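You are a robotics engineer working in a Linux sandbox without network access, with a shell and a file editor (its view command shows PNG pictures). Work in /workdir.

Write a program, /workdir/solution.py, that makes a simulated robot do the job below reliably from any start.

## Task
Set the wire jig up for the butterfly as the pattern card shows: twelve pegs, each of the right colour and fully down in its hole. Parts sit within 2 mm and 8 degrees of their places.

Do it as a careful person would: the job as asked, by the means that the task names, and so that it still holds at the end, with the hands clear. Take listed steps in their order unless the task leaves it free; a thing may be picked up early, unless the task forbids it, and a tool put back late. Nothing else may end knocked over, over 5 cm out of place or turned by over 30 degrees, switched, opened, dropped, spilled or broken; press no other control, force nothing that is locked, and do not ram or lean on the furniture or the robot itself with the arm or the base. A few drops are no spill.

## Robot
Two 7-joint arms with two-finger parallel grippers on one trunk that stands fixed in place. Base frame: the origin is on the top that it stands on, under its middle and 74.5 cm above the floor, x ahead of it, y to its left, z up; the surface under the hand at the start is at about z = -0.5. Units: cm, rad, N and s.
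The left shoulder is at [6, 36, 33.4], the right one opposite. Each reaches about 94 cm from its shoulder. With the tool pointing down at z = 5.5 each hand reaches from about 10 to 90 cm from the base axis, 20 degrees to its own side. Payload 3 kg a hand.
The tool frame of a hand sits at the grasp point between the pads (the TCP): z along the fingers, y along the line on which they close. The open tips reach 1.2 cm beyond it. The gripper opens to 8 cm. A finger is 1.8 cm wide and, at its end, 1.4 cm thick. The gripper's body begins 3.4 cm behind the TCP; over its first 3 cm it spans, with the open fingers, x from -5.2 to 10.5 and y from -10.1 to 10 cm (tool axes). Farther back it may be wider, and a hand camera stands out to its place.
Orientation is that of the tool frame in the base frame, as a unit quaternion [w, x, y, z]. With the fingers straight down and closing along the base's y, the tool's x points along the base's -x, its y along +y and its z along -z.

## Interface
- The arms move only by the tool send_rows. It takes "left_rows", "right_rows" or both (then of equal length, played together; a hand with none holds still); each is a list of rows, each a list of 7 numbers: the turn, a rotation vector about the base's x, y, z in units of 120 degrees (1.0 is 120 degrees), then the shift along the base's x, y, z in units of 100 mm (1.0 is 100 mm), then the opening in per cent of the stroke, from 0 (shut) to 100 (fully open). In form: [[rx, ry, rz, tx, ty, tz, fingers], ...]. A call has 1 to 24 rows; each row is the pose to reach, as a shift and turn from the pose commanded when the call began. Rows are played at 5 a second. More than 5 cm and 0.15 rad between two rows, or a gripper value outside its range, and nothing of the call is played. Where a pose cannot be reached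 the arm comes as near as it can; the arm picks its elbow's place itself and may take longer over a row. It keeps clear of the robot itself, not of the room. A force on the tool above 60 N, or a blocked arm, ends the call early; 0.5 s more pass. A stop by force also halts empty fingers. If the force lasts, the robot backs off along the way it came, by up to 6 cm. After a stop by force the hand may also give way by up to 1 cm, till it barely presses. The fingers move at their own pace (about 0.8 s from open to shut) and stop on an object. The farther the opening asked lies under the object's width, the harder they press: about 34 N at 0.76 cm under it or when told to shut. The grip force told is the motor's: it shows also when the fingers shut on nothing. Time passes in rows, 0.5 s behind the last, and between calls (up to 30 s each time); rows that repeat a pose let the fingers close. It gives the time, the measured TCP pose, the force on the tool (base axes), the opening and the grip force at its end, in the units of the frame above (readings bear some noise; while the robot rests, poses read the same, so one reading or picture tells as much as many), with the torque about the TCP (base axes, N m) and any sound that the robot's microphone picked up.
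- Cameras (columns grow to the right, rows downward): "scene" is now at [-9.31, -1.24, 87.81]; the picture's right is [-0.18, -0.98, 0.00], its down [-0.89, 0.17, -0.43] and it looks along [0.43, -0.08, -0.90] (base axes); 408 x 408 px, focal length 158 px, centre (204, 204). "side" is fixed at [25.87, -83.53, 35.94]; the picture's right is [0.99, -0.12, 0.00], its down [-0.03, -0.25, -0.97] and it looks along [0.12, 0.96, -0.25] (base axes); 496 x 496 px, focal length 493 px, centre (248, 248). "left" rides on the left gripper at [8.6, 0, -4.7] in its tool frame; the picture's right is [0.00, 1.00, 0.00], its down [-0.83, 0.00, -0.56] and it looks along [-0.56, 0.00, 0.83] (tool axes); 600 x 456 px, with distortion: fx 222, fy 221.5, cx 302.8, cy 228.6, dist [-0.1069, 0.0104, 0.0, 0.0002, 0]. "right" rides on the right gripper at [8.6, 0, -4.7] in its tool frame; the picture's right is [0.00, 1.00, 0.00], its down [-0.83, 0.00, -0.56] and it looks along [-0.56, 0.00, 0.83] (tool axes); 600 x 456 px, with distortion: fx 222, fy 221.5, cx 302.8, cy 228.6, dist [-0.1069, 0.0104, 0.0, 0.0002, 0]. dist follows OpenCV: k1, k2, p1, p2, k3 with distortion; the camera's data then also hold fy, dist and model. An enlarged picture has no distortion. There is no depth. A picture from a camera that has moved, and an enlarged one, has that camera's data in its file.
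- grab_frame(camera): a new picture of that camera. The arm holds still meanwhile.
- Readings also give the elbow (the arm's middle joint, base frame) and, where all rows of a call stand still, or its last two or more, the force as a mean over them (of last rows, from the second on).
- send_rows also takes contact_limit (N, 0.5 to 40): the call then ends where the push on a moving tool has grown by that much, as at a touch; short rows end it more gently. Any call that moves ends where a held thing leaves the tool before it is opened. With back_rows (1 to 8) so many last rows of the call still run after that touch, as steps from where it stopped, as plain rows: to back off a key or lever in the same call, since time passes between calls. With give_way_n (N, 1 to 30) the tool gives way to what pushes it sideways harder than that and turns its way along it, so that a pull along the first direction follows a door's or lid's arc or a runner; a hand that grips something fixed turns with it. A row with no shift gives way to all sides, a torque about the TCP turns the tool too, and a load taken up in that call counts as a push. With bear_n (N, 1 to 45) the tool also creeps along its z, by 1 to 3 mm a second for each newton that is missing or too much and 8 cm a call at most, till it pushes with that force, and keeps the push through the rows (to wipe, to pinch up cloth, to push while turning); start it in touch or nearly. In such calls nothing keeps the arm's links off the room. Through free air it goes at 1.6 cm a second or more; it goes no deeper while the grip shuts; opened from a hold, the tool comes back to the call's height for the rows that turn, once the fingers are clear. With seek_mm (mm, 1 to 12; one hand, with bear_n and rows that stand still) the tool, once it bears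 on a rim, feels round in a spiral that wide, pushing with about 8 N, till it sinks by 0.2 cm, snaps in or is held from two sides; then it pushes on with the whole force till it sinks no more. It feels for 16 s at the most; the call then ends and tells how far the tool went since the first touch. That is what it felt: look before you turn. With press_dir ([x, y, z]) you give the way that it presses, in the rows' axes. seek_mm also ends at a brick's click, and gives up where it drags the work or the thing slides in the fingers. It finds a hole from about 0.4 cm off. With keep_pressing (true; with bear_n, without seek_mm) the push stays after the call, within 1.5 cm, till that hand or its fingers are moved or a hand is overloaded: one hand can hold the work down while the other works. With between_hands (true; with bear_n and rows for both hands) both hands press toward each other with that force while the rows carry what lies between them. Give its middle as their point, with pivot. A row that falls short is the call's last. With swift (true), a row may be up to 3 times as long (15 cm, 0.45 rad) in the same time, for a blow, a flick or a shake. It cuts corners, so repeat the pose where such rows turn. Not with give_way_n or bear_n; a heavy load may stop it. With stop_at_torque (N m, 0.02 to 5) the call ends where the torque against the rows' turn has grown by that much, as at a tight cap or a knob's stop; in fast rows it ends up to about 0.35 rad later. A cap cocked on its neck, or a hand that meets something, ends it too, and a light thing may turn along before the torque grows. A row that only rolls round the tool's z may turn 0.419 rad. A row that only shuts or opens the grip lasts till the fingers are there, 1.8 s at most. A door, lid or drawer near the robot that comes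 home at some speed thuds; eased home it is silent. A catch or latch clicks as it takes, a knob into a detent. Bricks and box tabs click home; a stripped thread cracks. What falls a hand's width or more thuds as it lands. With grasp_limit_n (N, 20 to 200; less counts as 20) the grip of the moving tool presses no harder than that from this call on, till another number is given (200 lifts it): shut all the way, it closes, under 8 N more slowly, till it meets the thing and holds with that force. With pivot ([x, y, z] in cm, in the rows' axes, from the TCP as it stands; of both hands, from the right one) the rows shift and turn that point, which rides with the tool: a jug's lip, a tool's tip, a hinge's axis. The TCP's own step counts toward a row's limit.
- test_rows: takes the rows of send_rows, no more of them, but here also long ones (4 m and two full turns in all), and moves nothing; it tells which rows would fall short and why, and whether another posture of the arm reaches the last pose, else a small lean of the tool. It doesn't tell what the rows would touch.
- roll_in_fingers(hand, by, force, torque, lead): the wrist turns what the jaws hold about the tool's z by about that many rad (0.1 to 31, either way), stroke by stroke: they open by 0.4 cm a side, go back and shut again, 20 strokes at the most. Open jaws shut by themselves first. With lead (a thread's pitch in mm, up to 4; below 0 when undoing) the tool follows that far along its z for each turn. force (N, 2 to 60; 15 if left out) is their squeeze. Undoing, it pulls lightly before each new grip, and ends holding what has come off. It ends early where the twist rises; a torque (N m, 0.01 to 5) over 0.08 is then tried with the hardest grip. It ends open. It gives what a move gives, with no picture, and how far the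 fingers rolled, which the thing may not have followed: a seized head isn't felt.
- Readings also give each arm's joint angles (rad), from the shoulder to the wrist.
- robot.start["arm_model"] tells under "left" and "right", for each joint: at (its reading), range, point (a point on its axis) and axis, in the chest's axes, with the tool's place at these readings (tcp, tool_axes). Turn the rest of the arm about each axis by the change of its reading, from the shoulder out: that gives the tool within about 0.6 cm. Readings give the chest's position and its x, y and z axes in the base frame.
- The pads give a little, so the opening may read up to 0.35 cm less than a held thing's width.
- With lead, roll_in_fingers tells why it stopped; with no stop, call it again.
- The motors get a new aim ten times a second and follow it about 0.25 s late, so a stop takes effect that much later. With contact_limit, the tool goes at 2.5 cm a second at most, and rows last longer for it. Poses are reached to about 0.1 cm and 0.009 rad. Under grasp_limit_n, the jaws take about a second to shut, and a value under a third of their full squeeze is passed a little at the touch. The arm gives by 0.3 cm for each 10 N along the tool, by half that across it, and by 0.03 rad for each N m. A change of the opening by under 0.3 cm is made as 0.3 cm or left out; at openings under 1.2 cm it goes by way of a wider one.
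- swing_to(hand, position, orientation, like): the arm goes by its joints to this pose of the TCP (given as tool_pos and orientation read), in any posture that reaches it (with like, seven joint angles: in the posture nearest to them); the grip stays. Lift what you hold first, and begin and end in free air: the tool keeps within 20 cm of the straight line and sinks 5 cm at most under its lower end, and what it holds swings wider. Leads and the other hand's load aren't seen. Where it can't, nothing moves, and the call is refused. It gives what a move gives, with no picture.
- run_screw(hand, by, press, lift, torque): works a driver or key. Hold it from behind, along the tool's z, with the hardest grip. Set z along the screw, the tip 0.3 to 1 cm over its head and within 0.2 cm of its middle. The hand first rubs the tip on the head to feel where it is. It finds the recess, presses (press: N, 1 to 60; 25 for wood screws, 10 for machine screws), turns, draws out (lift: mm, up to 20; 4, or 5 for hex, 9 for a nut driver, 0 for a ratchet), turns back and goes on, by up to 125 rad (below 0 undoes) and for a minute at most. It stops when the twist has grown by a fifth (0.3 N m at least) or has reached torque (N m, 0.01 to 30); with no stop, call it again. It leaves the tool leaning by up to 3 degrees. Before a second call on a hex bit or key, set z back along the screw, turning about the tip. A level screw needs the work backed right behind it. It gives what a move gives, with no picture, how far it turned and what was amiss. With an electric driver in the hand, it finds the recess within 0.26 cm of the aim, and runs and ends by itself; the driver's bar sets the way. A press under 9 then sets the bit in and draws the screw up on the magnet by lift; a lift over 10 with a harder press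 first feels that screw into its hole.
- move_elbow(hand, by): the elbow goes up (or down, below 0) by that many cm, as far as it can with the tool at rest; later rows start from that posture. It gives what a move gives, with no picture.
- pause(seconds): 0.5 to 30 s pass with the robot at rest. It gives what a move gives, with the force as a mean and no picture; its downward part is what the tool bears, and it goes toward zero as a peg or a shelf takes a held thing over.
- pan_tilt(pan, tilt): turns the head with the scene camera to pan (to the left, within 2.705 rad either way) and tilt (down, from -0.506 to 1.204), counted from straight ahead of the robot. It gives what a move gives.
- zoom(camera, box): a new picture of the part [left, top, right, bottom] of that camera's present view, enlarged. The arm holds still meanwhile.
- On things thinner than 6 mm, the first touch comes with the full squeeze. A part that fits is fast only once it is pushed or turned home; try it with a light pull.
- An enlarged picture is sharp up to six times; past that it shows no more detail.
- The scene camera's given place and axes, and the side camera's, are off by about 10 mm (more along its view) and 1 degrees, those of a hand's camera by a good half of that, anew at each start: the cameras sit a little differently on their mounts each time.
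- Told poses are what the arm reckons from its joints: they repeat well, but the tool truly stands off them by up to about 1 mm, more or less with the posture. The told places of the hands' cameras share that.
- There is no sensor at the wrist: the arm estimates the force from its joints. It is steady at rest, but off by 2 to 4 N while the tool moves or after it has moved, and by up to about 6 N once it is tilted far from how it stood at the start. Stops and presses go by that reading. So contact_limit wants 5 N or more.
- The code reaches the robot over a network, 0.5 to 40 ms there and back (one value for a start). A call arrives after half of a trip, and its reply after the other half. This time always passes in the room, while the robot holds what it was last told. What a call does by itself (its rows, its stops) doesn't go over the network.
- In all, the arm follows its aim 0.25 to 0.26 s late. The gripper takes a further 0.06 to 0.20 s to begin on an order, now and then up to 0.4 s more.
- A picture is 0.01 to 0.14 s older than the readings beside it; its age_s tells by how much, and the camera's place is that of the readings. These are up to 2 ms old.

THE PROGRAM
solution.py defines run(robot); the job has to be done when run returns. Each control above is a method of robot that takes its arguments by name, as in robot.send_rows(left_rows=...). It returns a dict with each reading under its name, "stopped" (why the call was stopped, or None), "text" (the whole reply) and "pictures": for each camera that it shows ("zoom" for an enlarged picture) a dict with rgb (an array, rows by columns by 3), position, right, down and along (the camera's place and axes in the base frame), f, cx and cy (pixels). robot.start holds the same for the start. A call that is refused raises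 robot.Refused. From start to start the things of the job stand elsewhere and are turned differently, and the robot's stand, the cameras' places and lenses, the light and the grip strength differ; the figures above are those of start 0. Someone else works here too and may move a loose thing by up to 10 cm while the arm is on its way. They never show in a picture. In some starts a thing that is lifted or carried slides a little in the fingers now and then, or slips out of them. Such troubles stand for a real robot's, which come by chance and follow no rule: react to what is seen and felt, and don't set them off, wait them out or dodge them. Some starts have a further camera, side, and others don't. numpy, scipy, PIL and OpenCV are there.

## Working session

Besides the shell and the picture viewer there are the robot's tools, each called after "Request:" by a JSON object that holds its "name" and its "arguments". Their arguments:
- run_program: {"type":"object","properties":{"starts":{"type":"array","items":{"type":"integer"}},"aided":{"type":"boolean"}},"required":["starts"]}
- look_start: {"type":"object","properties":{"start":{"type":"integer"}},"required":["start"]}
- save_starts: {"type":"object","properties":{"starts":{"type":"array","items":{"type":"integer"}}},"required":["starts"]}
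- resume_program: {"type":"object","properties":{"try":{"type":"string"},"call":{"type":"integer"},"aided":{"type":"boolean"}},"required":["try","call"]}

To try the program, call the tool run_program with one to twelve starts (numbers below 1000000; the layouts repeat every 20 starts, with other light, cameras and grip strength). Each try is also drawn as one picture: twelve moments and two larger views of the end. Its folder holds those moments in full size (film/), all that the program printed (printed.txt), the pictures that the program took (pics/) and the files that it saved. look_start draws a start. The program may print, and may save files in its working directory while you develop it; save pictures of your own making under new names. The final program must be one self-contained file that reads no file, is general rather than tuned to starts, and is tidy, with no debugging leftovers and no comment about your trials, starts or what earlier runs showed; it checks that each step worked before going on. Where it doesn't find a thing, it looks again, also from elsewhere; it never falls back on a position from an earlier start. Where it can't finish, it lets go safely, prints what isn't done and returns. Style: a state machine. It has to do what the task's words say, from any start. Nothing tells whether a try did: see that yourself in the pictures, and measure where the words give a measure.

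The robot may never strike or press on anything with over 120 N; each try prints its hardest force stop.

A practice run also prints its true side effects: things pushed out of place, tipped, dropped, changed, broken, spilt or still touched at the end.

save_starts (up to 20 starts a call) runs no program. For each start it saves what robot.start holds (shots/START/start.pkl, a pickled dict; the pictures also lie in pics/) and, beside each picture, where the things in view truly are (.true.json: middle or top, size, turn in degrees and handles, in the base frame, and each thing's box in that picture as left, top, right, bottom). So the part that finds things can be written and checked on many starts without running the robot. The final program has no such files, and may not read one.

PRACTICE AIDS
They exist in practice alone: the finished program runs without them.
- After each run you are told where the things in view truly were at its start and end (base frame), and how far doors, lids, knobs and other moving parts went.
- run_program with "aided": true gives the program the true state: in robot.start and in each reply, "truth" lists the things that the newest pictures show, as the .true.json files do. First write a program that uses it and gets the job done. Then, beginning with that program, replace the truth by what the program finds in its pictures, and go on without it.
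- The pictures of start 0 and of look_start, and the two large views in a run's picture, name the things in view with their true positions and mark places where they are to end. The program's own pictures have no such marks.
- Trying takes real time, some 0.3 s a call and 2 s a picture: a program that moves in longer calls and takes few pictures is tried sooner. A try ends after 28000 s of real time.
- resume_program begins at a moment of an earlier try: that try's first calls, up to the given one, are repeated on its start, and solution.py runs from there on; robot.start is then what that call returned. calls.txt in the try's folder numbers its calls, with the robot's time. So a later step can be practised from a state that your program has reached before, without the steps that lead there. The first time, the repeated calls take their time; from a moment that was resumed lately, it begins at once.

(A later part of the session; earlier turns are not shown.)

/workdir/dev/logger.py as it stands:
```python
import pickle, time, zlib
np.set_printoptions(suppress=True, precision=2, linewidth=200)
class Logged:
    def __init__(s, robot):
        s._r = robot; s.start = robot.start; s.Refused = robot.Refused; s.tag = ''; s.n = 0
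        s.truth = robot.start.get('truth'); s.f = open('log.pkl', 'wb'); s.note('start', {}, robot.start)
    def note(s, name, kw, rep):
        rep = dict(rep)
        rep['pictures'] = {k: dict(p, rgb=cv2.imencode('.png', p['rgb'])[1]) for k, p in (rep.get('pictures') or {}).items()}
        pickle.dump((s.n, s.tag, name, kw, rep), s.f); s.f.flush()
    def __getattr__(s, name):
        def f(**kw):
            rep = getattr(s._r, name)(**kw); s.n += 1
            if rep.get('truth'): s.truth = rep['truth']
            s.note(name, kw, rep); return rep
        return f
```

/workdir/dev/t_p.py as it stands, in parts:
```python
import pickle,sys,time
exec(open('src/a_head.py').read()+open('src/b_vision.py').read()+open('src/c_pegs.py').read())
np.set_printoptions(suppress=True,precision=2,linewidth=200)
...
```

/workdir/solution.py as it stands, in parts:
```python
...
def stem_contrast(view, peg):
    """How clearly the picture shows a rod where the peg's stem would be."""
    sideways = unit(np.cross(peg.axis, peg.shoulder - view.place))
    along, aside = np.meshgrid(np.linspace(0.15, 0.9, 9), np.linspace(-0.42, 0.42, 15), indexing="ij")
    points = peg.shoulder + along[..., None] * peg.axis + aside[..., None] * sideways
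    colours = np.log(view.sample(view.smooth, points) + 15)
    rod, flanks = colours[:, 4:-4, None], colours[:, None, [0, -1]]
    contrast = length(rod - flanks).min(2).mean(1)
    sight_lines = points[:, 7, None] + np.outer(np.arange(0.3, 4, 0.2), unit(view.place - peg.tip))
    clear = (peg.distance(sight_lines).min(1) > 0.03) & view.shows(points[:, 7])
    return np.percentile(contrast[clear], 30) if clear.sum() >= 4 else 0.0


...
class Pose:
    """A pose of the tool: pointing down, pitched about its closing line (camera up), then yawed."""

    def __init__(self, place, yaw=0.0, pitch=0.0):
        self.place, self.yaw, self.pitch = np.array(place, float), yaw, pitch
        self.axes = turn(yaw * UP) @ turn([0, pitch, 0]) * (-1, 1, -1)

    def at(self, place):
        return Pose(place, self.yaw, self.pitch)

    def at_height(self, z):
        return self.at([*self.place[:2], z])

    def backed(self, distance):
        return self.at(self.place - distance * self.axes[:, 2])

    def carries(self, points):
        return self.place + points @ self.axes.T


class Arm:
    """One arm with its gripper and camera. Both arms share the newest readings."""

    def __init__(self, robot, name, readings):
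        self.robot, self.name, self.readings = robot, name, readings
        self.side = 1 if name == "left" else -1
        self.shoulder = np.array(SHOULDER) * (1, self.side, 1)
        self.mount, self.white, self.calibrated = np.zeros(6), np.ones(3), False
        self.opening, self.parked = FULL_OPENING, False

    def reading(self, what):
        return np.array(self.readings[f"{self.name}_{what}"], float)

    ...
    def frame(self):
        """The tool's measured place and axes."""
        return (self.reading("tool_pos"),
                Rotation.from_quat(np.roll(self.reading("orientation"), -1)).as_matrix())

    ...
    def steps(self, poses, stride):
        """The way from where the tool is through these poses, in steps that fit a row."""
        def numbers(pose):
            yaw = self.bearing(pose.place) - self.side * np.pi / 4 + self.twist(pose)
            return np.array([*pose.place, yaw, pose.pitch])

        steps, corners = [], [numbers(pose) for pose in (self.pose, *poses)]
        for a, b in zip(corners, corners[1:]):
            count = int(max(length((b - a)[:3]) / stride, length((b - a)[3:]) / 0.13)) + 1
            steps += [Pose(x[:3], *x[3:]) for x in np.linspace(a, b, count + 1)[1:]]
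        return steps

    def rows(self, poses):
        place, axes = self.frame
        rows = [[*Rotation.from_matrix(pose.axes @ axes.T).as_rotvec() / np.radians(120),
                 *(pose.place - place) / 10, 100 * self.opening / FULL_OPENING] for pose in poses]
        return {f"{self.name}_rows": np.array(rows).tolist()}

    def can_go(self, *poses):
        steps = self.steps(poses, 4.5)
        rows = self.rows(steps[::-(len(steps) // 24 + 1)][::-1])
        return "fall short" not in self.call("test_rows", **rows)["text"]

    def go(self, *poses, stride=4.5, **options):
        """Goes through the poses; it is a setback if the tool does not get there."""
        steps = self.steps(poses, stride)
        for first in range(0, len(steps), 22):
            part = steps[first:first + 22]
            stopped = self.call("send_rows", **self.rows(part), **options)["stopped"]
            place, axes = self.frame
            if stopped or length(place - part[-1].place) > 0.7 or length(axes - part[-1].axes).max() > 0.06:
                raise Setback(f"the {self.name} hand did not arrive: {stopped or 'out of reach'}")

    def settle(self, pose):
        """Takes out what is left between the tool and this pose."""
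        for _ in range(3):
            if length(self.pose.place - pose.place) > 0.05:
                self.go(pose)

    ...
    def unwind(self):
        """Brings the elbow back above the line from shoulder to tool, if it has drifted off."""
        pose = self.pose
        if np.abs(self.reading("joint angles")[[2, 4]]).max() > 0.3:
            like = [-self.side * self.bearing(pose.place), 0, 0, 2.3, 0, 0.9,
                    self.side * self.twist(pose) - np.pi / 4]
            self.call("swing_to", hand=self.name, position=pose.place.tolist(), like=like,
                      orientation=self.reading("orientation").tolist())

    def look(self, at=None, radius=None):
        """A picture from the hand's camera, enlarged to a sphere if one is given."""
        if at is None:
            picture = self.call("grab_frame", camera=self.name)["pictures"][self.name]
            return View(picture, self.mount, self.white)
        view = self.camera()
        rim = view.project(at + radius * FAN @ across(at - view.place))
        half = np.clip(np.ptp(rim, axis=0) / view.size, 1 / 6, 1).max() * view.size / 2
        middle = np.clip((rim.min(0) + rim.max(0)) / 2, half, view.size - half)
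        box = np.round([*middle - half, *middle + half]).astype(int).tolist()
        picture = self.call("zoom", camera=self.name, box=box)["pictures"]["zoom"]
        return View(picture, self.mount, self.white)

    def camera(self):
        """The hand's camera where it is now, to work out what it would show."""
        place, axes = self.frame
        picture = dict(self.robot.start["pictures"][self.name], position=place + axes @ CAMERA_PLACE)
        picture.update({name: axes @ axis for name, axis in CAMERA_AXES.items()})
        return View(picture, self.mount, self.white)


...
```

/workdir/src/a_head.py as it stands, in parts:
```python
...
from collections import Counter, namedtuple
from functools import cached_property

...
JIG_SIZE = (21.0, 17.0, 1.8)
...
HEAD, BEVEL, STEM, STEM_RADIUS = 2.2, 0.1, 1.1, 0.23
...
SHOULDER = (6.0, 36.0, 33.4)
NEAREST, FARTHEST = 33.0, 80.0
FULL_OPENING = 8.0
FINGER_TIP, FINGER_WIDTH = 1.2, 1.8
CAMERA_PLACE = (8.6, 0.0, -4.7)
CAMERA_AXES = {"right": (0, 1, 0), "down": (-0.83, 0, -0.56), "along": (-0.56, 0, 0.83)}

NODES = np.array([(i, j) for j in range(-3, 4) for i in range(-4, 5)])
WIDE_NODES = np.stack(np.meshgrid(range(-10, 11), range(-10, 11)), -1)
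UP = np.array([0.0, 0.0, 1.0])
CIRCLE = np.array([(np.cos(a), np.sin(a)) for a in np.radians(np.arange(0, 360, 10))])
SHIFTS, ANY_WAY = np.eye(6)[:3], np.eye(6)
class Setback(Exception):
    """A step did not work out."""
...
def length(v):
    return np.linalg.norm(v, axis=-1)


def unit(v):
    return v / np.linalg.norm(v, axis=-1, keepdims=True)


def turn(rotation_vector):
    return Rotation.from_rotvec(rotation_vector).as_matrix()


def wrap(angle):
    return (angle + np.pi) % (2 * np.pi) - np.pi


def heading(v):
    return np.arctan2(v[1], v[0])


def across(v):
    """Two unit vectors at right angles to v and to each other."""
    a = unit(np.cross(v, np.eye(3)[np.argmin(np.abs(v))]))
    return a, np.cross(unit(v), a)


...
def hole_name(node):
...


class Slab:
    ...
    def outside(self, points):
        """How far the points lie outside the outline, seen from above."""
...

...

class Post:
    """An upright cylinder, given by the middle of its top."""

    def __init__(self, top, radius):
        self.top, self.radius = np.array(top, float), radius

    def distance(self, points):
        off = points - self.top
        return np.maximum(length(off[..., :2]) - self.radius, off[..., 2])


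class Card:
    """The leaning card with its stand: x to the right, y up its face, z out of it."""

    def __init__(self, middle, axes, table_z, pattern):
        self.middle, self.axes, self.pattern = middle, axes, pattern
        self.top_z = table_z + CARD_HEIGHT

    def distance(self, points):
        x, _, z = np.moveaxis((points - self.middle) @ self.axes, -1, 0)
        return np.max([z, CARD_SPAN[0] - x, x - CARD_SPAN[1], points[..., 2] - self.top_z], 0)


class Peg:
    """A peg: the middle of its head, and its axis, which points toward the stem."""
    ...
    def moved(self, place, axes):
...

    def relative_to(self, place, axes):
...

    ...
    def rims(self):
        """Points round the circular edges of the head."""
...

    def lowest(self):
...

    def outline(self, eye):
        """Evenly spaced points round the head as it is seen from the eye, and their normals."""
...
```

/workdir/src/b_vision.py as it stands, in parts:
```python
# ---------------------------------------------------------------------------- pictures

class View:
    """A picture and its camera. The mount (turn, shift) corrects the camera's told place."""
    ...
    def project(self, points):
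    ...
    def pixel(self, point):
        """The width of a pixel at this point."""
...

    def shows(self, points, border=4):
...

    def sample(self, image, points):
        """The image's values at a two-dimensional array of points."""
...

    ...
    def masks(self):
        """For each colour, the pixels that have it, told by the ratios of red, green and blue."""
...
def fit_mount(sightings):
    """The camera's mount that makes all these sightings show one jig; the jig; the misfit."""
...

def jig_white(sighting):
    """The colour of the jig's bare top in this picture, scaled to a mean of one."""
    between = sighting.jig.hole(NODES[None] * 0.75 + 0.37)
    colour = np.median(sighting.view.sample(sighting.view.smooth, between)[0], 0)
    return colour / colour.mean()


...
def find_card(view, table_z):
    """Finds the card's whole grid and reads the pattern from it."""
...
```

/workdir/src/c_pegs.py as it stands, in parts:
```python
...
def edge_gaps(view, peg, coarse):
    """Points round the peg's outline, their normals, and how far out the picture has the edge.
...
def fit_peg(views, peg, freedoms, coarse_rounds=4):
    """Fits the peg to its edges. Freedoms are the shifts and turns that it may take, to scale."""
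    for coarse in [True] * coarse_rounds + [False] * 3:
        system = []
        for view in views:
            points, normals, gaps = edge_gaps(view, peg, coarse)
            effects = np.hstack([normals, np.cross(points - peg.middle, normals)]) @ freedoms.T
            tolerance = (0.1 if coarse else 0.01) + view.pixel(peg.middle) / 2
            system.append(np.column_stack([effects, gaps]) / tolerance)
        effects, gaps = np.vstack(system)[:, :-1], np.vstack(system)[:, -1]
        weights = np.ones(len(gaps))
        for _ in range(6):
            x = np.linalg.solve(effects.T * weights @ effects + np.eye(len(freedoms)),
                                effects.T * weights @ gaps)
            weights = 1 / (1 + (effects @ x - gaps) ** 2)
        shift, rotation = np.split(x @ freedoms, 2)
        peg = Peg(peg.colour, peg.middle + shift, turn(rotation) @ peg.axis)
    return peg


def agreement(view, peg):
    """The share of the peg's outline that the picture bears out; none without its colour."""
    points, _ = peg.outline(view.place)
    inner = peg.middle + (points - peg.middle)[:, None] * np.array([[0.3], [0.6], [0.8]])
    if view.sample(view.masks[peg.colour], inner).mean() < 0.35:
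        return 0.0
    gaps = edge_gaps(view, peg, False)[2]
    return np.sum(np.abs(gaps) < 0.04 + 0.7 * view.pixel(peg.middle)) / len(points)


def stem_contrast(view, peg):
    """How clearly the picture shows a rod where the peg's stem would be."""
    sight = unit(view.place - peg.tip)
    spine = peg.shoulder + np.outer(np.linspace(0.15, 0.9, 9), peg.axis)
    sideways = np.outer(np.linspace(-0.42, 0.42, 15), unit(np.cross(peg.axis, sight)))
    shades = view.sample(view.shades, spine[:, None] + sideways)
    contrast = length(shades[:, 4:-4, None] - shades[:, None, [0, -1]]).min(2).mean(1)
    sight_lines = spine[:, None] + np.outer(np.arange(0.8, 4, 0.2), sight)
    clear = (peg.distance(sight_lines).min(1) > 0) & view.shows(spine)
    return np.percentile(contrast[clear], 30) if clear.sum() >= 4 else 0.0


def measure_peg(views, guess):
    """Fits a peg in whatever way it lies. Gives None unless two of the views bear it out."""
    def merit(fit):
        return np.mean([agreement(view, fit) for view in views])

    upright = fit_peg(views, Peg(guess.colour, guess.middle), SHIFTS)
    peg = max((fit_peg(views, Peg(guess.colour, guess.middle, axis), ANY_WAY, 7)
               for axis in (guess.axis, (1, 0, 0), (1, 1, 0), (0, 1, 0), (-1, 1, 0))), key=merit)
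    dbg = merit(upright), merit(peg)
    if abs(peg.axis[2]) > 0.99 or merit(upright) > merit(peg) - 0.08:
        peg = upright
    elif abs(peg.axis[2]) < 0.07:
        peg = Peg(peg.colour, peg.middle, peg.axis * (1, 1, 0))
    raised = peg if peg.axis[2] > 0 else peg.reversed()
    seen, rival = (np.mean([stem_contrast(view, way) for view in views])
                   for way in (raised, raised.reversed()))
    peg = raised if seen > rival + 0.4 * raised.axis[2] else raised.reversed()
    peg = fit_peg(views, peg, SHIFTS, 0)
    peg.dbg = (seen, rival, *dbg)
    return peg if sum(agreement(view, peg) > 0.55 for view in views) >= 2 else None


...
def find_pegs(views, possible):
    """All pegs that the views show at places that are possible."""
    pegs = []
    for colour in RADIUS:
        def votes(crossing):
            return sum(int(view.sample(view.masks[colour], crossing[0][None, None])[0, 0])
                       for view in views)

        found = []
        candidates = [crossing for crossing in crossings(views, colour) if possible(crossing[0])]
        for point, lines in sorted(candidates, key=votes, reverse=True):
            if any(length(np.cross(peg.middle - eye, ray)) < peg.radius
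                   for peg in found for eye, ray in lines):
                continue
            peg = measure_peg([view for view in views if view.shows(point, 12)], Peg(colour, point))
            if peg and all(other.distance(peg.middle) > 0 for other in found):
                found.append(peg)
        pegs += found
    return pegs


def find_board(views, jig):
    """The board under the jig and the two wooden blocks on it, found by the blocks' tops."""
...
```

```bash
cd /workdir && python3 - <<'E'
s=open('src/a_head.py').read()
a=s.index('class Post:'); b=s.index('class Card:')
s=s[:a]+s[b:]
s=s.replace("from functools","from enum import Enum, auto\nfrom functools")
s=s.replace("NODES = np.array","""# Free places for the left hand; the right hand's are their mirror images.
PARK, GATE = (42, 33, 58), (40, 14, 33)
OVERVIEWS = ((30, 0, 32), (34, -4, 30), (40, 6, 32), (30, -16, 32), (24, -6, 30), (42, -12, 33))
CARD_VIEWS = (((40, 0, 34), -0.25), ((38, -12, 34), -0.4), ((44, 8, 34), -0.1), ((34, -6, 32), -0.45))
SEARCH_VIEWS = (((26, -4, 24), 0.5), ((26, -16, 26), 0.5), ((30, -30, 28), 0.4), ((38, -30, 28), 0),
                ((36, -16, 26), 0), ((38, -2, 26), 0))
MEETING_PLACES = ((33, 0, 15), (31, 0, 18), (35, 0, 24), (38, 0, 30), (42, 0, 34))

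NODES = np.array""",1)
open('src/a_head.py','w').write(s)

s=open('src/c_pegs.py').read()
a=s.index('def agreement'); b=s.index('def stem_contrast')
s=s[:a]+'''def agreement(view, peg, coarse=False):
    """The share of the peg's outline that the picture bears out; none without its colour."""
    points, _ = peg.outline(view.place)
    inner = peg.middle + (points - peg.middle)[:, None] * np.array([[0.3], [0.6], [0.8]])
    if view.sample(view.masks[peg.colour], inner).mean() < 0.35:
        return 0.0
    gaps = edge_gaps(view, peg, coarse)[2]
    tolerance = (0.25 if coarse else 0.04) + 0.7 * view.pixel(peg.middle)
    return np.sum(np.abs(gaps) < tolerance) / len(points)


'''+s[b:]
s=s.replace("Fits a peg in whatever way it lies. Gives None unless two of the views bear it out.","Fits a peg in whatever way it lies, and sees at which end its stem is.")
s=s.replace("    return peg if sum(agreement(view, peg) > 0.55 for view in views) >= 2 else None\n","    return peg\n")
s=s.replace('''            if peg and all(other.distance(peg.middle) > 0 for other in found):''','''            if (sum(agreement(view, peg, coarse=True) > 0.6 for view in views) >= 2
                    and all(other.distance(peg.middle) > 0 for other in found)):''')
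s=s.replace("view.shows(point, 12)","view.shows(point, 0)")
open('src/c_pegs.py','w').write(s)
E
cat > src/d_arms.py <<'E'
# ---------------------------------------------------------------------------- arms

class Pose:
    """A pose of the tool: pointing down, pitched about its closing line (camera up), then yawed."""

    def __init__(self, place, yaw=0.0, pitch=0.0):
        self.place, self.yaw, self.pitch = np.array(place, float), yaw, pitch
        self.axes = turn(yaw * UP) @ turn([0, pitch, 0]) * (-1, 1, -1)

    def shifted(self, shift):
        return Pose(self.place + shift, self.yaw, self.pitch)

    def not_below(self, z):
        return self.shifted(max(z - self.place[2], 0) * UP)

    def backed(self, distance):
        return self.shifted(-distance * self.axes[:, 2])

    def carries(self, points):
        return self.place + points @ self.axes.T


def hand_points(opening):
    """Points on the fingers and on the gripper's body, in the tool's frame."""
    points = []
    for z in np.linspace(FINGER_TIP, -3.4, 11):
        thickness = np.interp(-z, (0.6, 2.1, 3.4), (1.4, 2.6, 5.0))
        points += [(x, side * (opening / 2 + y), z) for side in (-1, 1)
                   for x in np.linspace(-0.5, 0.5, 4) * FINGER_WIDTH
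                   for y in np.linspace(0, thickness, 4)]
    points += [(x, y, -3.4) for x in np.linspace(-5.2, 10.5, 17) for y in np.linspace(-10, 10, 21)]
    points += itertools.product((-5.2, 10.5), (-10, 0, 10), (-8, -14))
    return np.array(points)


class Arm:
    """One arm with its gripper and camera. Both arms share the newest readings."""

    def __init__(self, robot, name, readings):
        self.robot, self.name, self.readings = robot, name, readings
        self.side = 1 if name == "left" else -1
        self.shoulder = self.own(SHOULDER)
        self.mount, self.calibrated = np.zeros(6), False
        self.white = self.zoom_white = np.ones(3)
        self.opening = FULL_OPENING
        self.held = None
        self.parked = self.rested = False

    def own(self, place):
        """A place given for the left arm, on this arm's side."""
        return np.array(place, float) * (1, self.side, 1)

    def reading(self, what):
        return np.array(self.readings[f"{self.name}_{what}"], float)

    def call(self, control, **arguments):
        try:
            reply = getattr(self.robot, control)(**arguments)
        except self.robot.Refused as refusal:
            raise Setback(str(refusal)) from refusal
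        self.readings.update(reply)
        self.rested = control == "pause" or self.rested and control not in ("send_rows", "swing_to")
        return reply

    @property
    def frame(self):
        """The tool's measured place and axes."""
        return (self.reading("tool_pos"),
                Rotation.from_quat(np.roll(self.reading("orientation"), -1)).as_matrix())

    @property
    def pose(self):
        place, axes = self.frame
        return Pose(place, heading(axes[:, 1]) - np.pi / 2, np.arctan2(axes[2, 0], -axes[2, 2]))

    def points(self):
        """Points on the hand and on what it holds, in the tool's frame."""
        load = [self.held.rims, self.held.tip] if self.held else []
        return np.vstack([hand_points(max(self.opening, self.reading("width"))), *load])

    def easy_yaw(self, place):
        """The yaw at which the last joint is in the middle of its range."""
        return heading(place - self.shoulder) - self.side * np.pi / 4

    def twist(self, pose):
        return wrap(pose.yaw - self.easy_yaw(pose.place))

    def span(self, place):
        return length((place - self.shoulder)[..., :2])

    def reaches(self, place):
        return NEAREST < self.span(place) < FARTHEST

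    def roomy(self, pose):
        """The pose, moved outward as far as needed to keep the elbow from behind the shoulder."""
        wrist = pose.backed(WRIST).place
        needed = 6 + np.sqrt(max(FOREARM ** 2 - (ELBOW_HEIGHT - wrist[2]) ** 2, 0))
        outward = unit((wrist - self.shoulder) * (1, 1, 0))
        return pose.shifted(outward * max(max(needed, NEAREST) - self.span(wrist), 0))

    def steps(self, poses, stride=4.5):
        """The way from where the tool is through these poses, in steps that fit a row."""
        corners = np.array([[*pose.place, self.easy_yaw(pose.place) + self.twist(pose), pose.pitch]
                            for pose in (self.pose, *poses)])
        steps = []
        for a, b in zip(corners, corners[1:]):
            count = int(max(length((b - a)[:3]) / stride, length((b - a)[3:]) / 0.13)) + 1
            steps += [Pose(x[:3], *x[3:]) for x in np.linspace(a, b, count + 1)[1:]]
        return steps

    def rows(self, poses):
        place, axes = self.frame
        rows = [[*Rotation.from_matrix(pose.axes @ axes.T).as_rotvec() / np.radians(120),
                 *(pose.place - place) / 10, 100 * self.opening / FULL_OPENING] for pose in poses]
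        return {f"{self.name}_rows": np.array(rows).tolist()}

    def can_go(self, *poses):
        steps = self.steps(poses)
        rows = self.rows(steps[::-(len(steps) // 24 + 1)][::-1])
        return "every row is in reach" in self.call("test_rows", **rows)["text"]

    def go(self, *poses):
        """Goes through the poses; it is a setback if the tool does not get there."""
        steps = self.steps(poses, 2.0 if self.held else 4.5)
        for first in range(0, len(steps), 22):
            part = steps[first:first + 22]
            stopped = self.call("send_rows", **self.rows(part))["stopped"]
            place, axes = self.frame
            short = length(place - part[-1].place) > 0.8 or length(axes - part[-1].axes).max() > 0.06
            if stopped or short:
                raise Setback(stopped or f"the {self.name} hand did not get to its place")

    def settle(self, pose):
        """Takes out what is left between the tool and this pose."""
        for _ in range(3):
            if length(self.pose.place - pose.place) > 0.06:
                self.go(pose)

    def feel(self, pose, stride=0.5, force=8):
        """Goes gently toward the pose, and tells whether something stopped the tool."""
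        rows = self.rows(self.steps([pose], max(stride, length(pose.place - self.pose.place) / 22)))
        return bool(self.call("send_rows", **rows, contact_limit=force)["stopped"])

    def stay(self, **options):
        rows = [[0, 0, 0, 0, 0, 0, float(100 * self.opening / FULL_OPENING)]]
        self.call("send_rows", **{f"{self.name}_rows": rows}, **options)

    def set_opening(self, opening):
        self.opening = opening
        self.stay()

    def release(self):
        self.held = None
        self.set_opening(min(self.reading("width") + 0.9, FULL_OPENING))

    def swing(self, pose):
        """Goes by the joints, to the posture with the elbow straight above the arm's line."""
        like = [-self.side * heading(pose.place - self.shoulder), 0, 0, 2.3, 0, 0.9,
                self.side * self.twist(pose) - np.pi / 4]
        orientation = np.roll(Rotation.from_matrix(pose.axes).as_quat(), 1)
        reply = self.call("swing_to", hand=self.name, position=pose.place.tolist(),
                          orientation=orientation.tolist(), like=np.array(like).tolist())
        if reply["stopped"]:
            raise Setback(reply["stopped"])

    def unwind(self):
        """Brings the elbow back above the arm's line if it has drifted off, where there is room."""
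        if np.abs(self.reading("joint angles")[[2, 4]]).max() > 0.3:
            with suppress(Setback):
                self.swing(self.pose)

    def look(self, at=None, radius=2.8):
        """A picture from the hand's camera at rest, enlarged to a sphere if one is given."""
        if not self.rested:
            self.call("pause", seconds=0.5)
        if at is None:
            picture = self.call("grab_frame", camera=self.name)["pictures"][self.name]
            return View(picture, self.mount, self.white)
        view = self.camera()
        rim = view.project(at + radius * CIRCLE @ across(at - view.place))
        half = np.clip(np.ptp(rim, axis=0) / view.size, 1 / 6, 1).max() * view.size / 2
        middle = np.clip((rim.min(0) + rim.max(0)) / 2, half, view.size - half)
        box = np.round([*middle - half, *middle + half]).astype(int).tolist()
        picture = self.call("zoom", camera=self.name, box=box)["pictures"]["zoom"]
        return View(picture, self.mount, self.zoom_white)

    def camera(self):
        """The hand's camera where it is now, to work out what it would show."""
        place, axes = self.frame
        picture = dict(self.robot.start["pictures"][self.name], position=place + axes @ CAMERA_PLACE)
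        picture.update({name: axes @ axis for name, axis in CAMERA_AXES.items()})
        return View(picture, self.mount, self.white)


E
sed -i 's/^from enum/from contextlib import suppress\nfrom enum/; s/^NEAREST, FARTHEST/ELBOW_HEIGHT, FOREARM, WRIST = 66.0, 39.3, 20.7\nNEAREST, FARTHEST/' src/a_head.py
cat > src/e_plan.py <<'E'
# ---------------------------------------------------------------------------- planning

Grasp = namedtuple("Grasp", "pose width opening cost")


class Scene:
    """What is known to stand on the table."""

    def __init__(self):
        self.jig = self.card = None
        self.slabs, self.loose, self.filled = [], [], set()

    def seated(self, node, colour=None):
        """A peg that is fully down in this hole."""
        return Peg(colour or self.card.pattern[node], self.jig.hole(node) + HEAD / 2 * UP)

    def pegs(self):
        return self.loose + [self.seated(node) for node in self.filled]

    def open_holes(self, colour=None):
        return [node for node, wanted in self.card.pattern.items()
                if node not in self.filled and colour in (None, wanted)]

    def could_hold_peg(self, point):
        return (0.2 < point[2] - self.jig.table_z < 6.5 and self.card.distance(point) > 0.3
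                and length(point - self.jig.top) < 55)

    def ceiling(self):
        """The height above which only the card stands."""
        return max([self.jig.top[2] + HEAD] + [max(peg.rims[:, 2].max(), peg.tip[2])
                                               for peg in self.loose]) + 0.7

    def room(self, points, floor=-np.inf):
        """How far the points keep from the card, the pegs and whatever rises above the floor."""
        things = self.pegs() + [slab for slab in (self.jig, *self.slabs) if slab.top[2] > floor]
        return min(self.card.distance(points).min() - 0.4,
                   min((thing.distance(points).min() for thing in things), default=np.inf))

    def free_spots(self):
        """Places on the bare table where a peg can lie with room all round."""
        spots = np.array([(x, y, self.jig.table_z)
                          for x in range(14, 46, 2) for y in range(-42, 36, 2)])
        free = np.min([thing.distance(spots) for thing in (self.card, *self.pegs())], 0) > 8
        free &= np.min([slab.outside(spots) for slab in (self.jig, *self.slabs)], 0) > 4
        return spots[free & (length(np.abs(spots[:, :2]) - SHOULDER[:2]) > 21)]


def grasps(peg):
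    """The ways to take a peg from above, each with what it costs in firmness or in extra work."""
    def grasp(tips, yaw, width, cost):
        pose = Pose(tips + FINGER_TIP * UP, yaw)
        return [Grasp(pose, width, width + 1.0, cost), Grasp(pose, width, width + 0.5, cost + 0.1)]

    ways = []
    if abs(peg.axis[2]) > np.cos(MOST_LEAN):
        upright = peg.axis[2] < 0
        for depth in (1.65, 1.2, SHARE) if upright else (SHARE,):
            for yaw in YAWS:
                ways += grasp((peg.crown if upright else peg.shoulder) - depth * UP, yaw,
                              2 * peg.radius, 0.3 * (1.65 - depth) + 0.1 * abs(yaw))
        return ways
    sink = min(0.8, peg.radius - 0.15) * UP
    yaw = heading(-peg.axis)
    ways += grasp(peg.shoulder - sink, yaw, 2 * peg.radius, 0 if abs(peg.axis[2]) < 0.25 else 0.6)
    for shift, half_turn in itertools.product((0, -0.4, 0.4), (0, np.pi)):
        cost = 0.45 + 0.1 * abs(shift)
        ways += grasp(peg.middle + 2 * shift * peg.axis - sink, yaw + half_turn, 2 * peg.radius, cost)
        if abs(peg.axis[2]) < 0.25:
            middle = (peg.crown + peg.tip) / 2 + shift * np.cross(peg.axis, UP)
            ways += grasp(middle - sink, yaw + np.pi / 2 + half_turn, HEAD + STEM, cost + 0.2)
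    return ways


def lean(held):
    """The angle from the fingers' direction to the stem of a held peg, toward the camera."""
    return np.arctan2(held.axis[0], held.axis[2])


def seat_pose(held, hole, yaw):
    """The pose that has the held peg upright and fully down in the hole."""
    pose = Pose(hole, yaw, -lean(held))
    return pose.shifted(-pose.axes @ held.shoulder)


E
python3 - <<'E'
s=open('/workdir/src/a_head.py').read()
s=s.replace("# Free places for","""# How a peg is handled.
SHARE = 0.9
MOST_LEAN = 0.3
YAWS = np.radians(np.arange(-180, 180, 10))
MOST_SETBACKS, MOST_PICKS = 30, 50

# Free places for""")
open('/workdir/src/a_head.py','w').write(s)
E
cat > src/f_job.py <<'E'
# ---------------------------------------------------------------------------- the job

class State(Enum):
    CLEAR = auto()
    FIND_JIG = auto()
    READ_CARD = auto()
    CALIBRATE = auto()
    SURVEY = auto()
    SEARCH = auto()
    CHOOSE = auto()
    INSPECT = auto()
    GRIP = auto()
    HAND_OVER = auto()
    LAY_DOWN = auto()
    INSERT = auto()
    VERIFY = auto()
    RECOVER = auto()
    FINISH = auto()
    DONE = auto()


class Job:
    """The state machine. Each state is the method of its name and gives the next state."""

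    def __init__(self, robot):
        readings = dict(robot.start)
        self.arm, self.other = Arm(robot, "left", readings), Arm(robot, "right", readings)
        self.scene = Scene()
        self.peg = self.node = None
        self.views, self.trouble_spots = [], []
        self.setbacks = self.picks = self.searches = self.misses = 0
        self.surveyed = False

    def run(self):
        state = State.CLEAR
        while state is not State.DONE:
            try:
                state = getattr(self, state.name.lower())()
            except Setback as setback:
                print(f"{state.name}: {setback}")
                self.setbacks += 1
                state = State.RECOVER if self.setbacks < MOST_SETBACKS else State.FINISH

    # ------------------------------------------------------------------------ states

    def clear(self):
        """Takes both hands up and out of the way."""
        for arm in (self.other, self.arm):
            arm.go(arm.pose.not_below(38))
            arm.swing(Pose(arm.own(PARK)))
            arm.parked = True
        return State.FIND_JIG

    def find_jig(self):
        """Looks from one place after another until the jig and its lettering are seen."""
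        scene = self.scene
        for arm, place in itertools.product(self.usable_arms(), OVERVIEWS):
            self.use(arm)
            self.view_from(Pose(arm.own(place)))
            level = scene.jig.top[2] if scene.jig else JIG_SIZE[2]
            sighting = find_jig(arm.look(), level)
            if not sighting and scene.jig:
                sighting = find_jig(arm.look(scene.jig.top, 17), level)
            if sighting:
                scene.jig = sighting.jig
                if not arm.calibrated:
                    arm.white = jig_white(arm.look(), scene.jig)
                    arm.zoom_white = jig_white(arm.look(scene.jig.top, 13), scene.jig)
                return State.READ_CARD
        return State.FINISH

    def read_card(self):
        """Reads the pattern, and where the card stands."""
        for arm, (place, pitch) in itertools.product(self.usable_arms(), CARD_VIEWS):
            self.use(arm)
            self.view_from(Pose(arm.own(place), 0, pitch))
            card = find_card(arm.look(), self.scene.jig.table_z)
            if card:
                self.scene.card = card
                break
        if not self.scene.card:
            return State.FINISH
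        return State.SURVEY if self.arm.calibrated and self.other.calibrated else State.CALIBRATE

    def calibrate(self):
        """Finds how a camera sits on its hand, from pictures of the jig's holes."""
        if self.arm.calibrated:
            self.use(self.other)
            return State.FIND_JIG
        arm, top = self.arm, self.scene.jig.top
        sightings = []
        for offset, yaw, pitch in (((0, 0, 24), 0, 0), ((0, 0, 13), 0.9, 0), ((3, -5, 9), 0, 0),
                                   ((0, 0, 13), -0.9, 0), ((2, -2, 13), -1.0, 0.5)):
            self.travel(arm.roomy(Pose(top + arm.own(offset), arm.side * yaw, pitch)))
            sightings.append(find_jig(arm.look(), top[2]))
        if sum(sighting is None for sighting in sightings) > 1:
            raise Setback("the jig's holes were not seen from all sides")
        mount, jig, misfit = fit_mount([sighting for sighting in sightings if sighting])
        if misfit > 0.6:
            raise Setback("the pictures of the jig do not fit together")
        arm.mount, arm.calibrated, self.scene.jig = mount, True, jig
        if not self.other.calibrated:
            self.use(self.other)
        return State.FIND_JIG

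    def survey(self):
        """Finds all pegs, and tells those that are set as the card shows from the loose ones."""
        arm, scene = self.arm, self.scene
        wide, close = [], []
        for offset in ((-1, 9, 20), (8, -2, 20), (-2, -14, 20)):
            self.view_from(Pose(scene.jig.top + arm.own(offset)))
            wide.append(arm.look())
            close.append(arm.look(scene.jig.top + UP, 11.5))
        scene.filled, scene.loose = set(), find_pegs(wide + close, scene.could_hold_peg)
        self.follow_jig(close[-1])
        scene.slabs = find_board(wide, scene.jig)
        scene.filled = {node for node in scene.card.pattern if self.is_set(node, close, SHIFTS)}
        pegs, scene.loose = scene.loose, []
        self.add_loose(pegs)
        self.surveyed = True
        return State.CHOOSE

    def search(self):
        """Looks over the whole table for pegs that are missing."""
        self.searches += 1
        for arm in self.usable_arms():
            self.use(arm)
            views = []
            for place, pitch in SEARCH_VIEWS:
                with suppress(Setback):
                    self.view_from(Pose(arm.own(place), 0, pitch))
                    views.append(arm.look())
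            self.add_loose(find_pegs(views, self.scene.could_hold_peg))
        return State.CHOOSE

    def choose(self):
        """Decides what is to become of the peg in the hand, or which peg to take next."""
        held = self.arm.held
        if held:
            if self.misses >= 4 or abs(held.axis[1]) > 0.5:
                return State.LAY_DOWN
            return State.INSERT if abs(lean(held)) < MOST_LEAN else State.HAND_OVER
        options = [(peg, arm) for peg in self.scene.loose for arm in (self.arm, self.other)
                   if self.scene.open_holes(peg.colour) and arm.reaches(peg.middle)
                   and self.troubles(peg) < 4]
        if options and self.picks < MOST_PICKS:
            self.peg, arm = min(options, key=lambda option: self.rank(*option))
            self.use(arm)
            self.scene.loose.remove(self.peg)
            self.picks, self.misses, self.surveyed = self.picks + 1, 0, False
            return State.INSPECT
        if not self.surveyed:
            return State.SURVEY
        return State.SEARCH if self.scene.open_holes() and self.searches < 3 else State.FINISH

    def inspect(self):
        """Measures the chosen peg from high above it and from close by."""
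        arm = self.arm
        self.trouble_spots.append(self.peg.middle)
        grasp = self.plan_grasp(lift=5)
        arm.opening = grasp.opening
        self.view_from(grasp.pose.backed(15))
        self.views = [arm.look(self.peg.middle, 3.2)]
        self.travel(grasp.pose.backed(5))
        self.views.append(arm.look(self.peg.middle, 3.2))
        self.peg = measure_peg(self.views, self.peg)
        if min(agreement(view, self.peg) for view in self.views) < 0.4:
            raise Setback(f"the {self.peg.colour} peg is not where it was seen")
        return State.GRIP

    def grip(self):
        """Takes the peg and lifts it."""
        grasp = self.plan_grasp(lift=0)
        self.arm.opening = grasp.opening
        self.travel(grasp.pose.backed(2))
        self.take(self.arm, grasp)
        self.rise(self.arm)
        self.trouble_spots.pop()
        return State.CHOOSE

    def hand_over(self):
        """Passes the peg to the other hand, which takes its free end along the axis."""
        giver, taker = self.arm, self.other
        self.misses += 1
        self.check_hold()
        if not self.can_hand_over():
            return State.LAY_DOWN
        offers = [Pose(place, -giver.side * np.pi / 2, -abs(lean(giver.held)) / 2)
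                  for place in MEETING_PLACES]
        both_hands = [np.vstack([offer.carries(giver.points()) * (1, side, 1) for side in (1, -1)])
                      for offer in offers]
        offer = next((offer for offer, points in zip(offers, both_hands)
                      if self.scene.room(points) > 1
                      and giver.can_go(Pose(offer.place, offer.yaw), offer)), None)
        if offer is None:
            return State.LAY_DOWN
        self.travel(Pose(offer.place, offer.yaw))
        giver.unwind()
        giver.go(offer)
        self.unpark(taker)
        self.check_hold()
        self.peg, self.views = giver.held.moved(*giver.frame), []
        taker.opening = 2 * self.peg.radius + 1
        for distance in (10, 4):
            taker.go(self.end_grasp(taker).pose.backed(distance))
            self.views.append(taker.look(self.peg.middle))
        self.peg = fit_peg(self.views, self.peg, ANY_WAY[:4] * [[1], [1], [1], [0.05]])
        if not self.can_hand_over() or min(agreement(view, self.peg) for view in self.views) < 0.35:
            raise Setback("the peg is not held out as it should be")
        self.take(taker, self.end_grasp(taker))
        giver.release()
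        self.arm, self.other, self.misses = taker, giver, 0
        self.park(giver)
        self.rise(taker)
        return State.CHOOSE

    def lay_down(self):
        """Puts the peg on a free part of the table, where it can be taken in a better way."""
        arm, scene = self.arm, self.scene
        self.misses += 1
        yaw = heading(arm.own((-1, 1, 0))) - heading(Pose(UP).axes @ arm.held.axis)
        yaw = yaw if abs(arm.held.axis[2]) < 0.9 else 0
        drop = min(Pose(0 * UP, yaw).carries(arm.points())[:, 2])
        spots = sorted(scene.free_spots(), key=lambda spot: length(spot - arm.pose.place))
        poses = (Pose(spot - drop * UP, yaw) for spot in spots if arm.reaches(spot))
        pose = next((pose for pose in poses if scene.room(pose.carries(arm.points())) > 1
                     and arm.can_go(pose.backed(7), pose)), None)
        if pose is None:
            raise Setback("there is no free place to lay the peg down")
        self.travel(pose.backed(2))
        arm.feel(pose.backed(-0.3), stride=0.3, force=6)
        self.peg = arm.held.moved(*arm.frame)
        arm.release()
        self.rise(arm)
        scene.loose.append(self.peg)
        self.trouble_spots.append(self.peg.middle)
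        return State.CHOOSE

    def insert(self):
        """Carries the peg to its hole, looks at both once more and pushes it home."""
        arm, scene = self.arm, self.scene
        self.misses += 1
        self.node, seat = self.plan_seat()
        self.travel(seat.shifted(4 * UP))
        self.follow_jig(arm.look())
        self.check_hold()
        if abs(lean(arm.held)) > MOST_LEAN:
            return State.CHOOSE
        seat = seat_pose(arm.held, scene.jig.hole(self.node), seat.yaw)
        mouth, beyond = seat.shifted((STEM + 0.3) * UP), seat.shifted(-0.6 * UP)
        if arm.feel(mouth):
            raise Setback(f"something is in the way above hole {hole_name(self.node)}")
        arm.settle(mouth)
        touched = arm.feel(beyond, stride=0.25)
        if self.misses > 1 and arm.pose.place[2] - seat.place[2] > 0.2:
            arm.stay(bear_n=6 * self.misses, seek_mm=4, press_dir=[0, 0, -1])
        if not touched or arm.reading("width") < 0.8:
            raise Setback(f"the peg did not come to rest in hole {hole_name(self.node)}")
        if arm.pose.place[2] - seat.place[2] > 0.3:
            self.rise(arm)
            return State.CHOOSE
        self.peg = scene.seated(self.node, arm.held.colour)
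        arm.release()
        self.surveyed = False
        return State.VERIFY

    def verify(self):
        """Sees whether the peg stands fully down in the hole."""
        self.arm.go(self.arm.pose.shifted(5 * UP))
        view = self.arm.look(self.peg.middle)
        if not self.is_set(self.node, [view], SHIFTS[:2], self.peg.colour):
            raise Setback(f"the peg does not stand in hole {hole_name(self.node)}")
        if self.node in self.scene.card.pattern:
            self.scene.filled.add(self.node)
        else:
            self.scene.loose.append(self.peg)
        return State.CHOOSE

    def recover(self):
        """Draws the hands back, so that everything can be looked at anew."""
        for arm in (self.other, self.arm):
            if arm.opening == 0 and (not arm.held or arm.reading("width") < 0.8):
                arm.release()
        self.park(self.other)
        self.rise(self.arm)
        return State.FIND_JIG

    def finish(self):
        """Lets go, takes the hands clear and tells what is left undone."""
        for step in (self.recover, lambda: self.arm.held and self.lay_down(),
                     lambda: self.park(self.arm)):
            with suppress(Setback):
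                step()
        if not self.scene.card:
            print("Not done: the jig or the pattern card was not found, so no peg is set.")
        elif self.scene.open_holes():
            print("Not done:", ", ".join(f"{self.scene.card.pattern[node]} peg in {hole_name(node)}"
                                         for node in self.scene.open_holes()))
        else:
            print("All pegs are set as the card shows.")
        return State.DONE

    # ------------------------------------------------------------------------ deciding

    def usable_arms(self):
        return [self.arm] if self.arm.held else [self.arm, self.other]

    def troubles(self, peg):
        """How often taking a peg at this place has not led on."""
        return sum(length(spot - peg.middle) < 1.5 for spot in self.trouble_spots)

    def rank(self, peg, arm):
        """Pegs in the way come first, then those that could topple; hands change seldom."""
        scene = self.scene
        upright = peg.tilt < MOST_LEAN
        setter = arm if upright else self.other if arm is self.arm else self.arm
        direct = any(setter.reaches(scene.jig.hole(node)) for node in scene.open_holes(peg.colour))
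        stored = any(block.outside(peg.middle) < 0 for block in scene.slabs[1:])
        own_side = arm.side * (peg.middle - scene.jig.top)[1] > 0
        return (self.troubles(peg), scene.jig.outside(peg.middle) > 0, not direct,
                own_side != self.troubles(peg) % 2, arm is not self.arm, not upright, stored,
                peg.middle[0])

    def plan_grasp(self, lift):
        """The best way to take the chosen peg, of those that are free down to this lift."""
        def room(grasp, back):
            points = grasp.pose.backed(back).carries(shapes[grasp.opening])
            return self.scene.room(points, floor=self.peg.lowest() + 0.4)

        ways = [grasp for grasp in grasps(self.peg) if abs(self.arm.twist(grasp.pose)) < 2.8]
        shapes = {opening: hand_points(opening) for opening in {grasp.opening for grasp in ways}}
        for grasp in sorted(ways, key=lambda grasp: grasp.cost - min(room(grasp, 0), 0.5)):
            if room(grasp, lift) > 0.05 and self.arm.can_go(grasp.pose.backed(15),
                                                            grasp.pose.backed(lift)):
                return grasp
        raise Setback(f"there is no room to take the {self.peg.colour} peg")

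    def end_grasp(self, taker):
        """The grasp, along its axis, of the free end of the peg that the other hand holds out."""
        peg = self.peg
        pose = Pose(peg.crown, -taker.side * np.pi / 2, -peg.tilt)
        return Grasp(pose.backed(FINGER_TIP - min(self.free_length() - 0.2, 1.4)), 2 * peg.radius,
                     taker.opening, 0)

    def free_length(self):
        """How much of the held peg's head stands out from between the fingers."""
        held = self.arm.held
        pad = np.array(list(itertools.product((-FINGER_WIDTH / 2, FINGER_WIDTH / 2), (0,),
                                              (FINGER_TIP, -0.4))))
        return ((pad - held.crown) @ held.axis).min()

    def can_hand_over(self):
        return 1.25 < lean(self.arm.held) % (2 * np.pi) < 3.3 and self.free_length() > 0.9

    def plan_seat(self):
        """The hole for the held peg and the hand's pose there.

        The hand fills the holes from its far side on. Where it gets to none of them, it takes a
        spare hole from which the other hand can carry on.
        """
        arm, scene, held = self.arm, self.scene, self.arm.held
        hole = scene.jig.hole
        points = np.vstack([hand_points(2 * held.radius + 0.8), held.rims])
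        spare = [node for node in map(tuple, NODES.tolist()) if node not in scene.card.pattern]
        nodes = sorted(scene.open_holes(held.colour), key=lambda node: -arm.span(hole(node)))
        nodes += sorted(spare, key=lambda node: abs(hole(node)[1]) + abs(hole(node)[0] - GATE[0]) / 4)
        for node in (node for node in nodes if arm.reaches(hole(node))):
            poses = [seat_pose(held, hole(node), yaw) for yaw in YAWS]
            rooms = {pose: scene.room(pose.carries(points), floor=np.inf) for pose in poses
                     if abs(arm.twist(pose)) < 2.6}
            for pose in sorted(rooms, key=lambda pose: 0.1 * abs(pose.yaw) - min(rooms[pose], 0.5)):
                if rooms[pose] > 0.3 and arm.can_go(pose.shifted(4 * UP), pose):
                    return node, pose
        raise Setback(f"no hole is free for the {held.colour} peg")

    # ------------------------------------------------------------------------ checking

    def add_loose(self, pegs):
        for peg in pegs:
            if all(known.distance(peg.middle) > 0 for known in self.scene.pegs()):
                self.scene.loose.append(peg)

    def is_set(self, node, views, freedoms, colour=None):
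        wanted = self.scene.seated(node, colour)
        peg = fit_peg(views, wanted, freedoms)
        self.dbg = (hole_name(node), peg.middle - wanted.middle, [round(agreement(view, peg), 2) for view in views])
        return (np.median([agreement(view, peg) for view in views]) > 0.45
                and length(peg.middle - wanted.middle) < 0.2)

    def follow_jig(self, view):
        """Measures the jig anew in a picture that the hand has just taken."""
        arm = self.arm
        hand = cKDTree(arm.pose.carries(arm.points()))

        def hidden(holes):
            lines = holes[..., None, :] + ((view.place - holes)[..., None, :]
                                           * np.linspace(0, 0.72, 45)[:, None])
            gaps = [peg.distance(lines) for peg in self.scene.pegs()]
            return np.min([hand.query(lines, distance_upper_bound=1)[0] - 0.2, *gaps], (0, -1)) < 0.3

        jig = follow_jig(view, self.scene.jig, hidden)
        if jig is None:
            raise Setback("the jig is not where it was seen")
        self.scene.jig = jig

    def check_hold(self):
        """Sees whether the peg is still in the fingers, and how it sits there."""
        arm = self.arm
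        view = arm.look(arm.held.moved(*arm.frame).middle)
        place, axes = arm.frame
        peg = arm.held.moved(place, axes)
        if arm.reading("width") < 0.8:
            raise Setback(f"the {peg.colour} peg has slipped out of the fingers")
        freedoms = np.array([[*axes[:, 0], 0, 0, 0], [*axes[:, 1], 0, 0, 0], [*axes[:, 2], 0, 0, 0], [0, 0, 0, *axes[:, 1]]])
        fitted = fit_peg([view], peg, freedoms * 0.05)
        self.dbg = (agreement(view, peg), agreement(view, fitted), (fitted.middle - peg.middle) @ axes, lean(fitted.relative_to(place, axes)))
        if agreement(view, fitted) > max(agreement(view, peg) + 0.2, 0.4) and length(fitted.tip - peg.tip) > 0.15:
            arm.held = fitted.relative_to(place, axes)

    # ------------------------------------------------------------------------ moving

    def use(self, arm):
        """Makes this the working arm, with the other one out of its way."""
        if arm is not self.arm:
            self.park(self.arm)
            self.arm, self.other = arm, self.arm
        self.unpark(arm)

    def unpark(self, arm):
        if arm.parked:
            arm.parked = False
            arm.swing(Pose(arm.own(GATE)))

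    def park(self, arm):
        if arm.parked:
            return
        if arm.pose.pitch < -0.55:
            arm.go(arm.pose.backed(8))
        else:
            self.rise(arm)
            arm.go(arm.roomy(arm.pose.not_below(16)), Pose(arm.own(OVERVIEWS[1])))
        arm.swing(Pose(arm.own(PARK)))
        arm.parked = True

    def safe_height(self, arm, pose):
        """The lowest height at which the hand, turned as in this pose, passes over all pegs."""
        if not self.scene.jig:
            return pose.place[2]
        return self.scene.ceiling() + pose.place[2] - pose.carries(arm.points())[:, 2].min()

    def rise(self, arm):
        """Lifts the hand clear of the pegs, and turns it down if it is held out for the other."""
        pose = arm.pose
        if pose.pitch < -0.55:
            arm.swing(Pose(pose.place, pose.yaw))
        elif pose.place[2] < self.safe_height(arm, pose) - 0.2:
            arm.go(pose.not_below(self.safe_height(arm, pose)))

    def travel(self, goal):
        """Takes the hand over the pegs and past the card to the goal, or as near above it."""
        arm, card = self.arm, self.scene.card
        self.rise(arm)
        start, goal = arm.pose, goal.not_below(self.safe_height(arm, goal))
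        ways = [[goal]]
        for z in (12, 18, 26, 32):
            hub = arm.own((*OVERVIEWS[0][:2], z))
            ways += [[start.not_below(z), *via, goal.not_below(z), goal]
                     for via in ([], [Pose(hub, start.yaw), Pose(hub, goal.yaw)])]
        points = arm.points()
        for way in ways:
            swept = np.vstack([pose.carries(points) for pose in arm.steps(way)])
            if (not card or card.distance(swept).min() > 0.3) and arm.can_go(*way):
                arm.go(*way)
                return
        raise Setback(f"the {arm.name} hand finds no free way")

    def view_from(self, pose):
        self.travel(self.arm.roomy(pose))
        if pose.pitch == 0:
            self.arm.unwind()

    def take(self, arm, grasp):
        """Goes onto the peg that was just measured, shuts the fingers and checks the hold."""
        if arm.feel(grasp.pose):
            raise Setback(f"the fingers met something on the way to the {self.peg.colour} peg")
        peg = self.peg
        if peg.axis @ grasp.pose.axes[:, 2] > 0.9:
            view = arm.look(peg.middle)
            peg = fit_peg([*self.views, view], peg, SHIFTS, 0)
            if agreement(view, peg) < 0.25:
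                raise Setback(f"the {peg.colour} peg is not between the fingers")
        arm.settle(grasp.pose.shifted((peg.middle - self.peg.middle)))
        arm.set_opening(0)
        if abs(arm.reading("width") + 0.1 - grasp.width) > 0.3:
            raise Setback(f"the fingers did not close on the {peg.colour} peg")
        held = peg.relative_to(*arm.frame)
        if abs(held.axis[1]) < 0.5:
            held = Peg(peg.colour, held.middle * (1, 0, 1), held.axis * (1, 0, 1))
        arm.held = held


def run(robot):
    Job(robot).run()
E
python3 - <<'E'
s=open('/workdir/src/b_vision.py').read()
s=s.replace("def jig_white(sighting):","def jig_white(view, jig):").replace("sighting.jig.hole(NODES[None]","jig.hole(NODES[None]").replace("sighting.view.sample(sighting.view.smooth","view.sample(view.smooth")
open('/workdir/src/b_vision.py','w').write(s)
E
cat > dev/hooks.py <<'E'

import builtins, copy
def run(robot):
    robot = Logged(robot); job = Job(robot); out = open('trace.txt', 'w', buffering=1)
    def say(*a): builtins.print(robot.n, *a, file=out)
    def both(*a): say('!!', *a); builtins.print(robot.n, *[str(x)[:170] for x in a])
    globals()['print'] = both
    def near(p):
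        T = [t for t in robot.truth or [] if t['name'] == p.colour + ' jig peg']; c = p.middle + p.axis * STEM / 2
        if not T: return c
        t = min(T, key=lambda t: length(c - t['centre'])); return f"{c} err {c - t['centre']} tilt {np.degrees(p.tilt):.0f}/{t['tilt']}"
    def wrap_(name, state):
        f = getattr(job, name)
        def g(*a, **k):
            if state:
                robot.tag = name; say(name.upper(), job.arm.name, 't', job.arm.readings['time'])
                robot.note('state', {}, dict(arm=job.arm.name, arms={x.name: (x.mount, x.white, x.zoom_white, x.held and (x.held.colour, x.held.middle, x.held.axis)) for x in (job.arm, job.other)},
                           jig=job.scene.jig and (job.scene.jig.top, job.scene.jig.yaw), peg=job.peg and (job.peg.colour, job.peg.middle, job.peg.axis), filled=set(job.scene.filled),
                           loose=[(p.colour, p.middle, p.axis) for p in job.scene.loose], card=job.scene.card and (job.scene.card.middle, job.scene.card.axes, job.scene.jig.table_z, job.scene.card.pattern)))
            r = f(*a, **k); s = job.scene
            if name in ('find_jig', 'follow_jig', 'calibrate'): say('   jig', s.jig.top, round(np.degrees(s.jig.yaw), 2))
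            if name in ('survey', 'search'):
                say('   filled', len(s.filled), 'loose', len(s.loose))
                for p in s.loose: say('     ', p.colour, near(p))
            if name == 'inspect': say('   peg', job.peg.colour, near(job.peg), job.peg.axis, np.array([agreement(v, job.peg) for v in job.views]))
            if name == 'plan_grasp': say('   grasp', r.pose.place, round(np.degrees(r.pose.yaw)), r.width, r.opening, round(r.cost, 2))
            if name == 'plan_seat': say('   seat', hole_name(r[0]), r[1].place, round(np.degrees(r[1].yaw)))
            if name == 'take': say('   held', a[0].held.middle, a[0].held.axis, a[0].reading('width'))
            if name == 'check_hold': say('   hold', getattr(job, 'dbg', ''), job.arm.held.middle, near(job.arm.held.moved(*job.arm.frame)))
            if name == 'is_set' and (r or robot.tag == 'verify' or max(getattr(job, 'dbg', [[0]])[-1]) > 0): say('   set', r, getattr(job, 'dbg', ''))
            return r
        setattr(job, name, g)
    for st in State:
        if st is not State.DONE: wrap_(st.name.lower(), True)
    for name in ('plan_grasp', 'plan_seat', 'take', 'check_hold', 'is_set', 'follow_jig'): wrap_(name, False)
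    feel = Arm.feel
    def feel_(self, pose, *a, **k):
        r = feel(self, pose, *a, **k); say('   feel', r, self.pose.place - pose.place, self.reading('ft_force')); return r
    Arm.feel = feel_
    if 'prepare' in globals(): prepare(job, robot, say)
    job.run()
E
cat > dev/build.sh <<'E'
#!/bin/sh
cd /workdir; if [ "$1" = final ]; then cat src/*.py > solution.py; else cat src/*.py dev/logger.py dev/hooks.py $@ > solution.py; fi; python3 -m py_compile solution.py; wc -l solution.py
E
chmod +x dev/build.sh; dev/build.sh
```

```text
1462 solution.py
```

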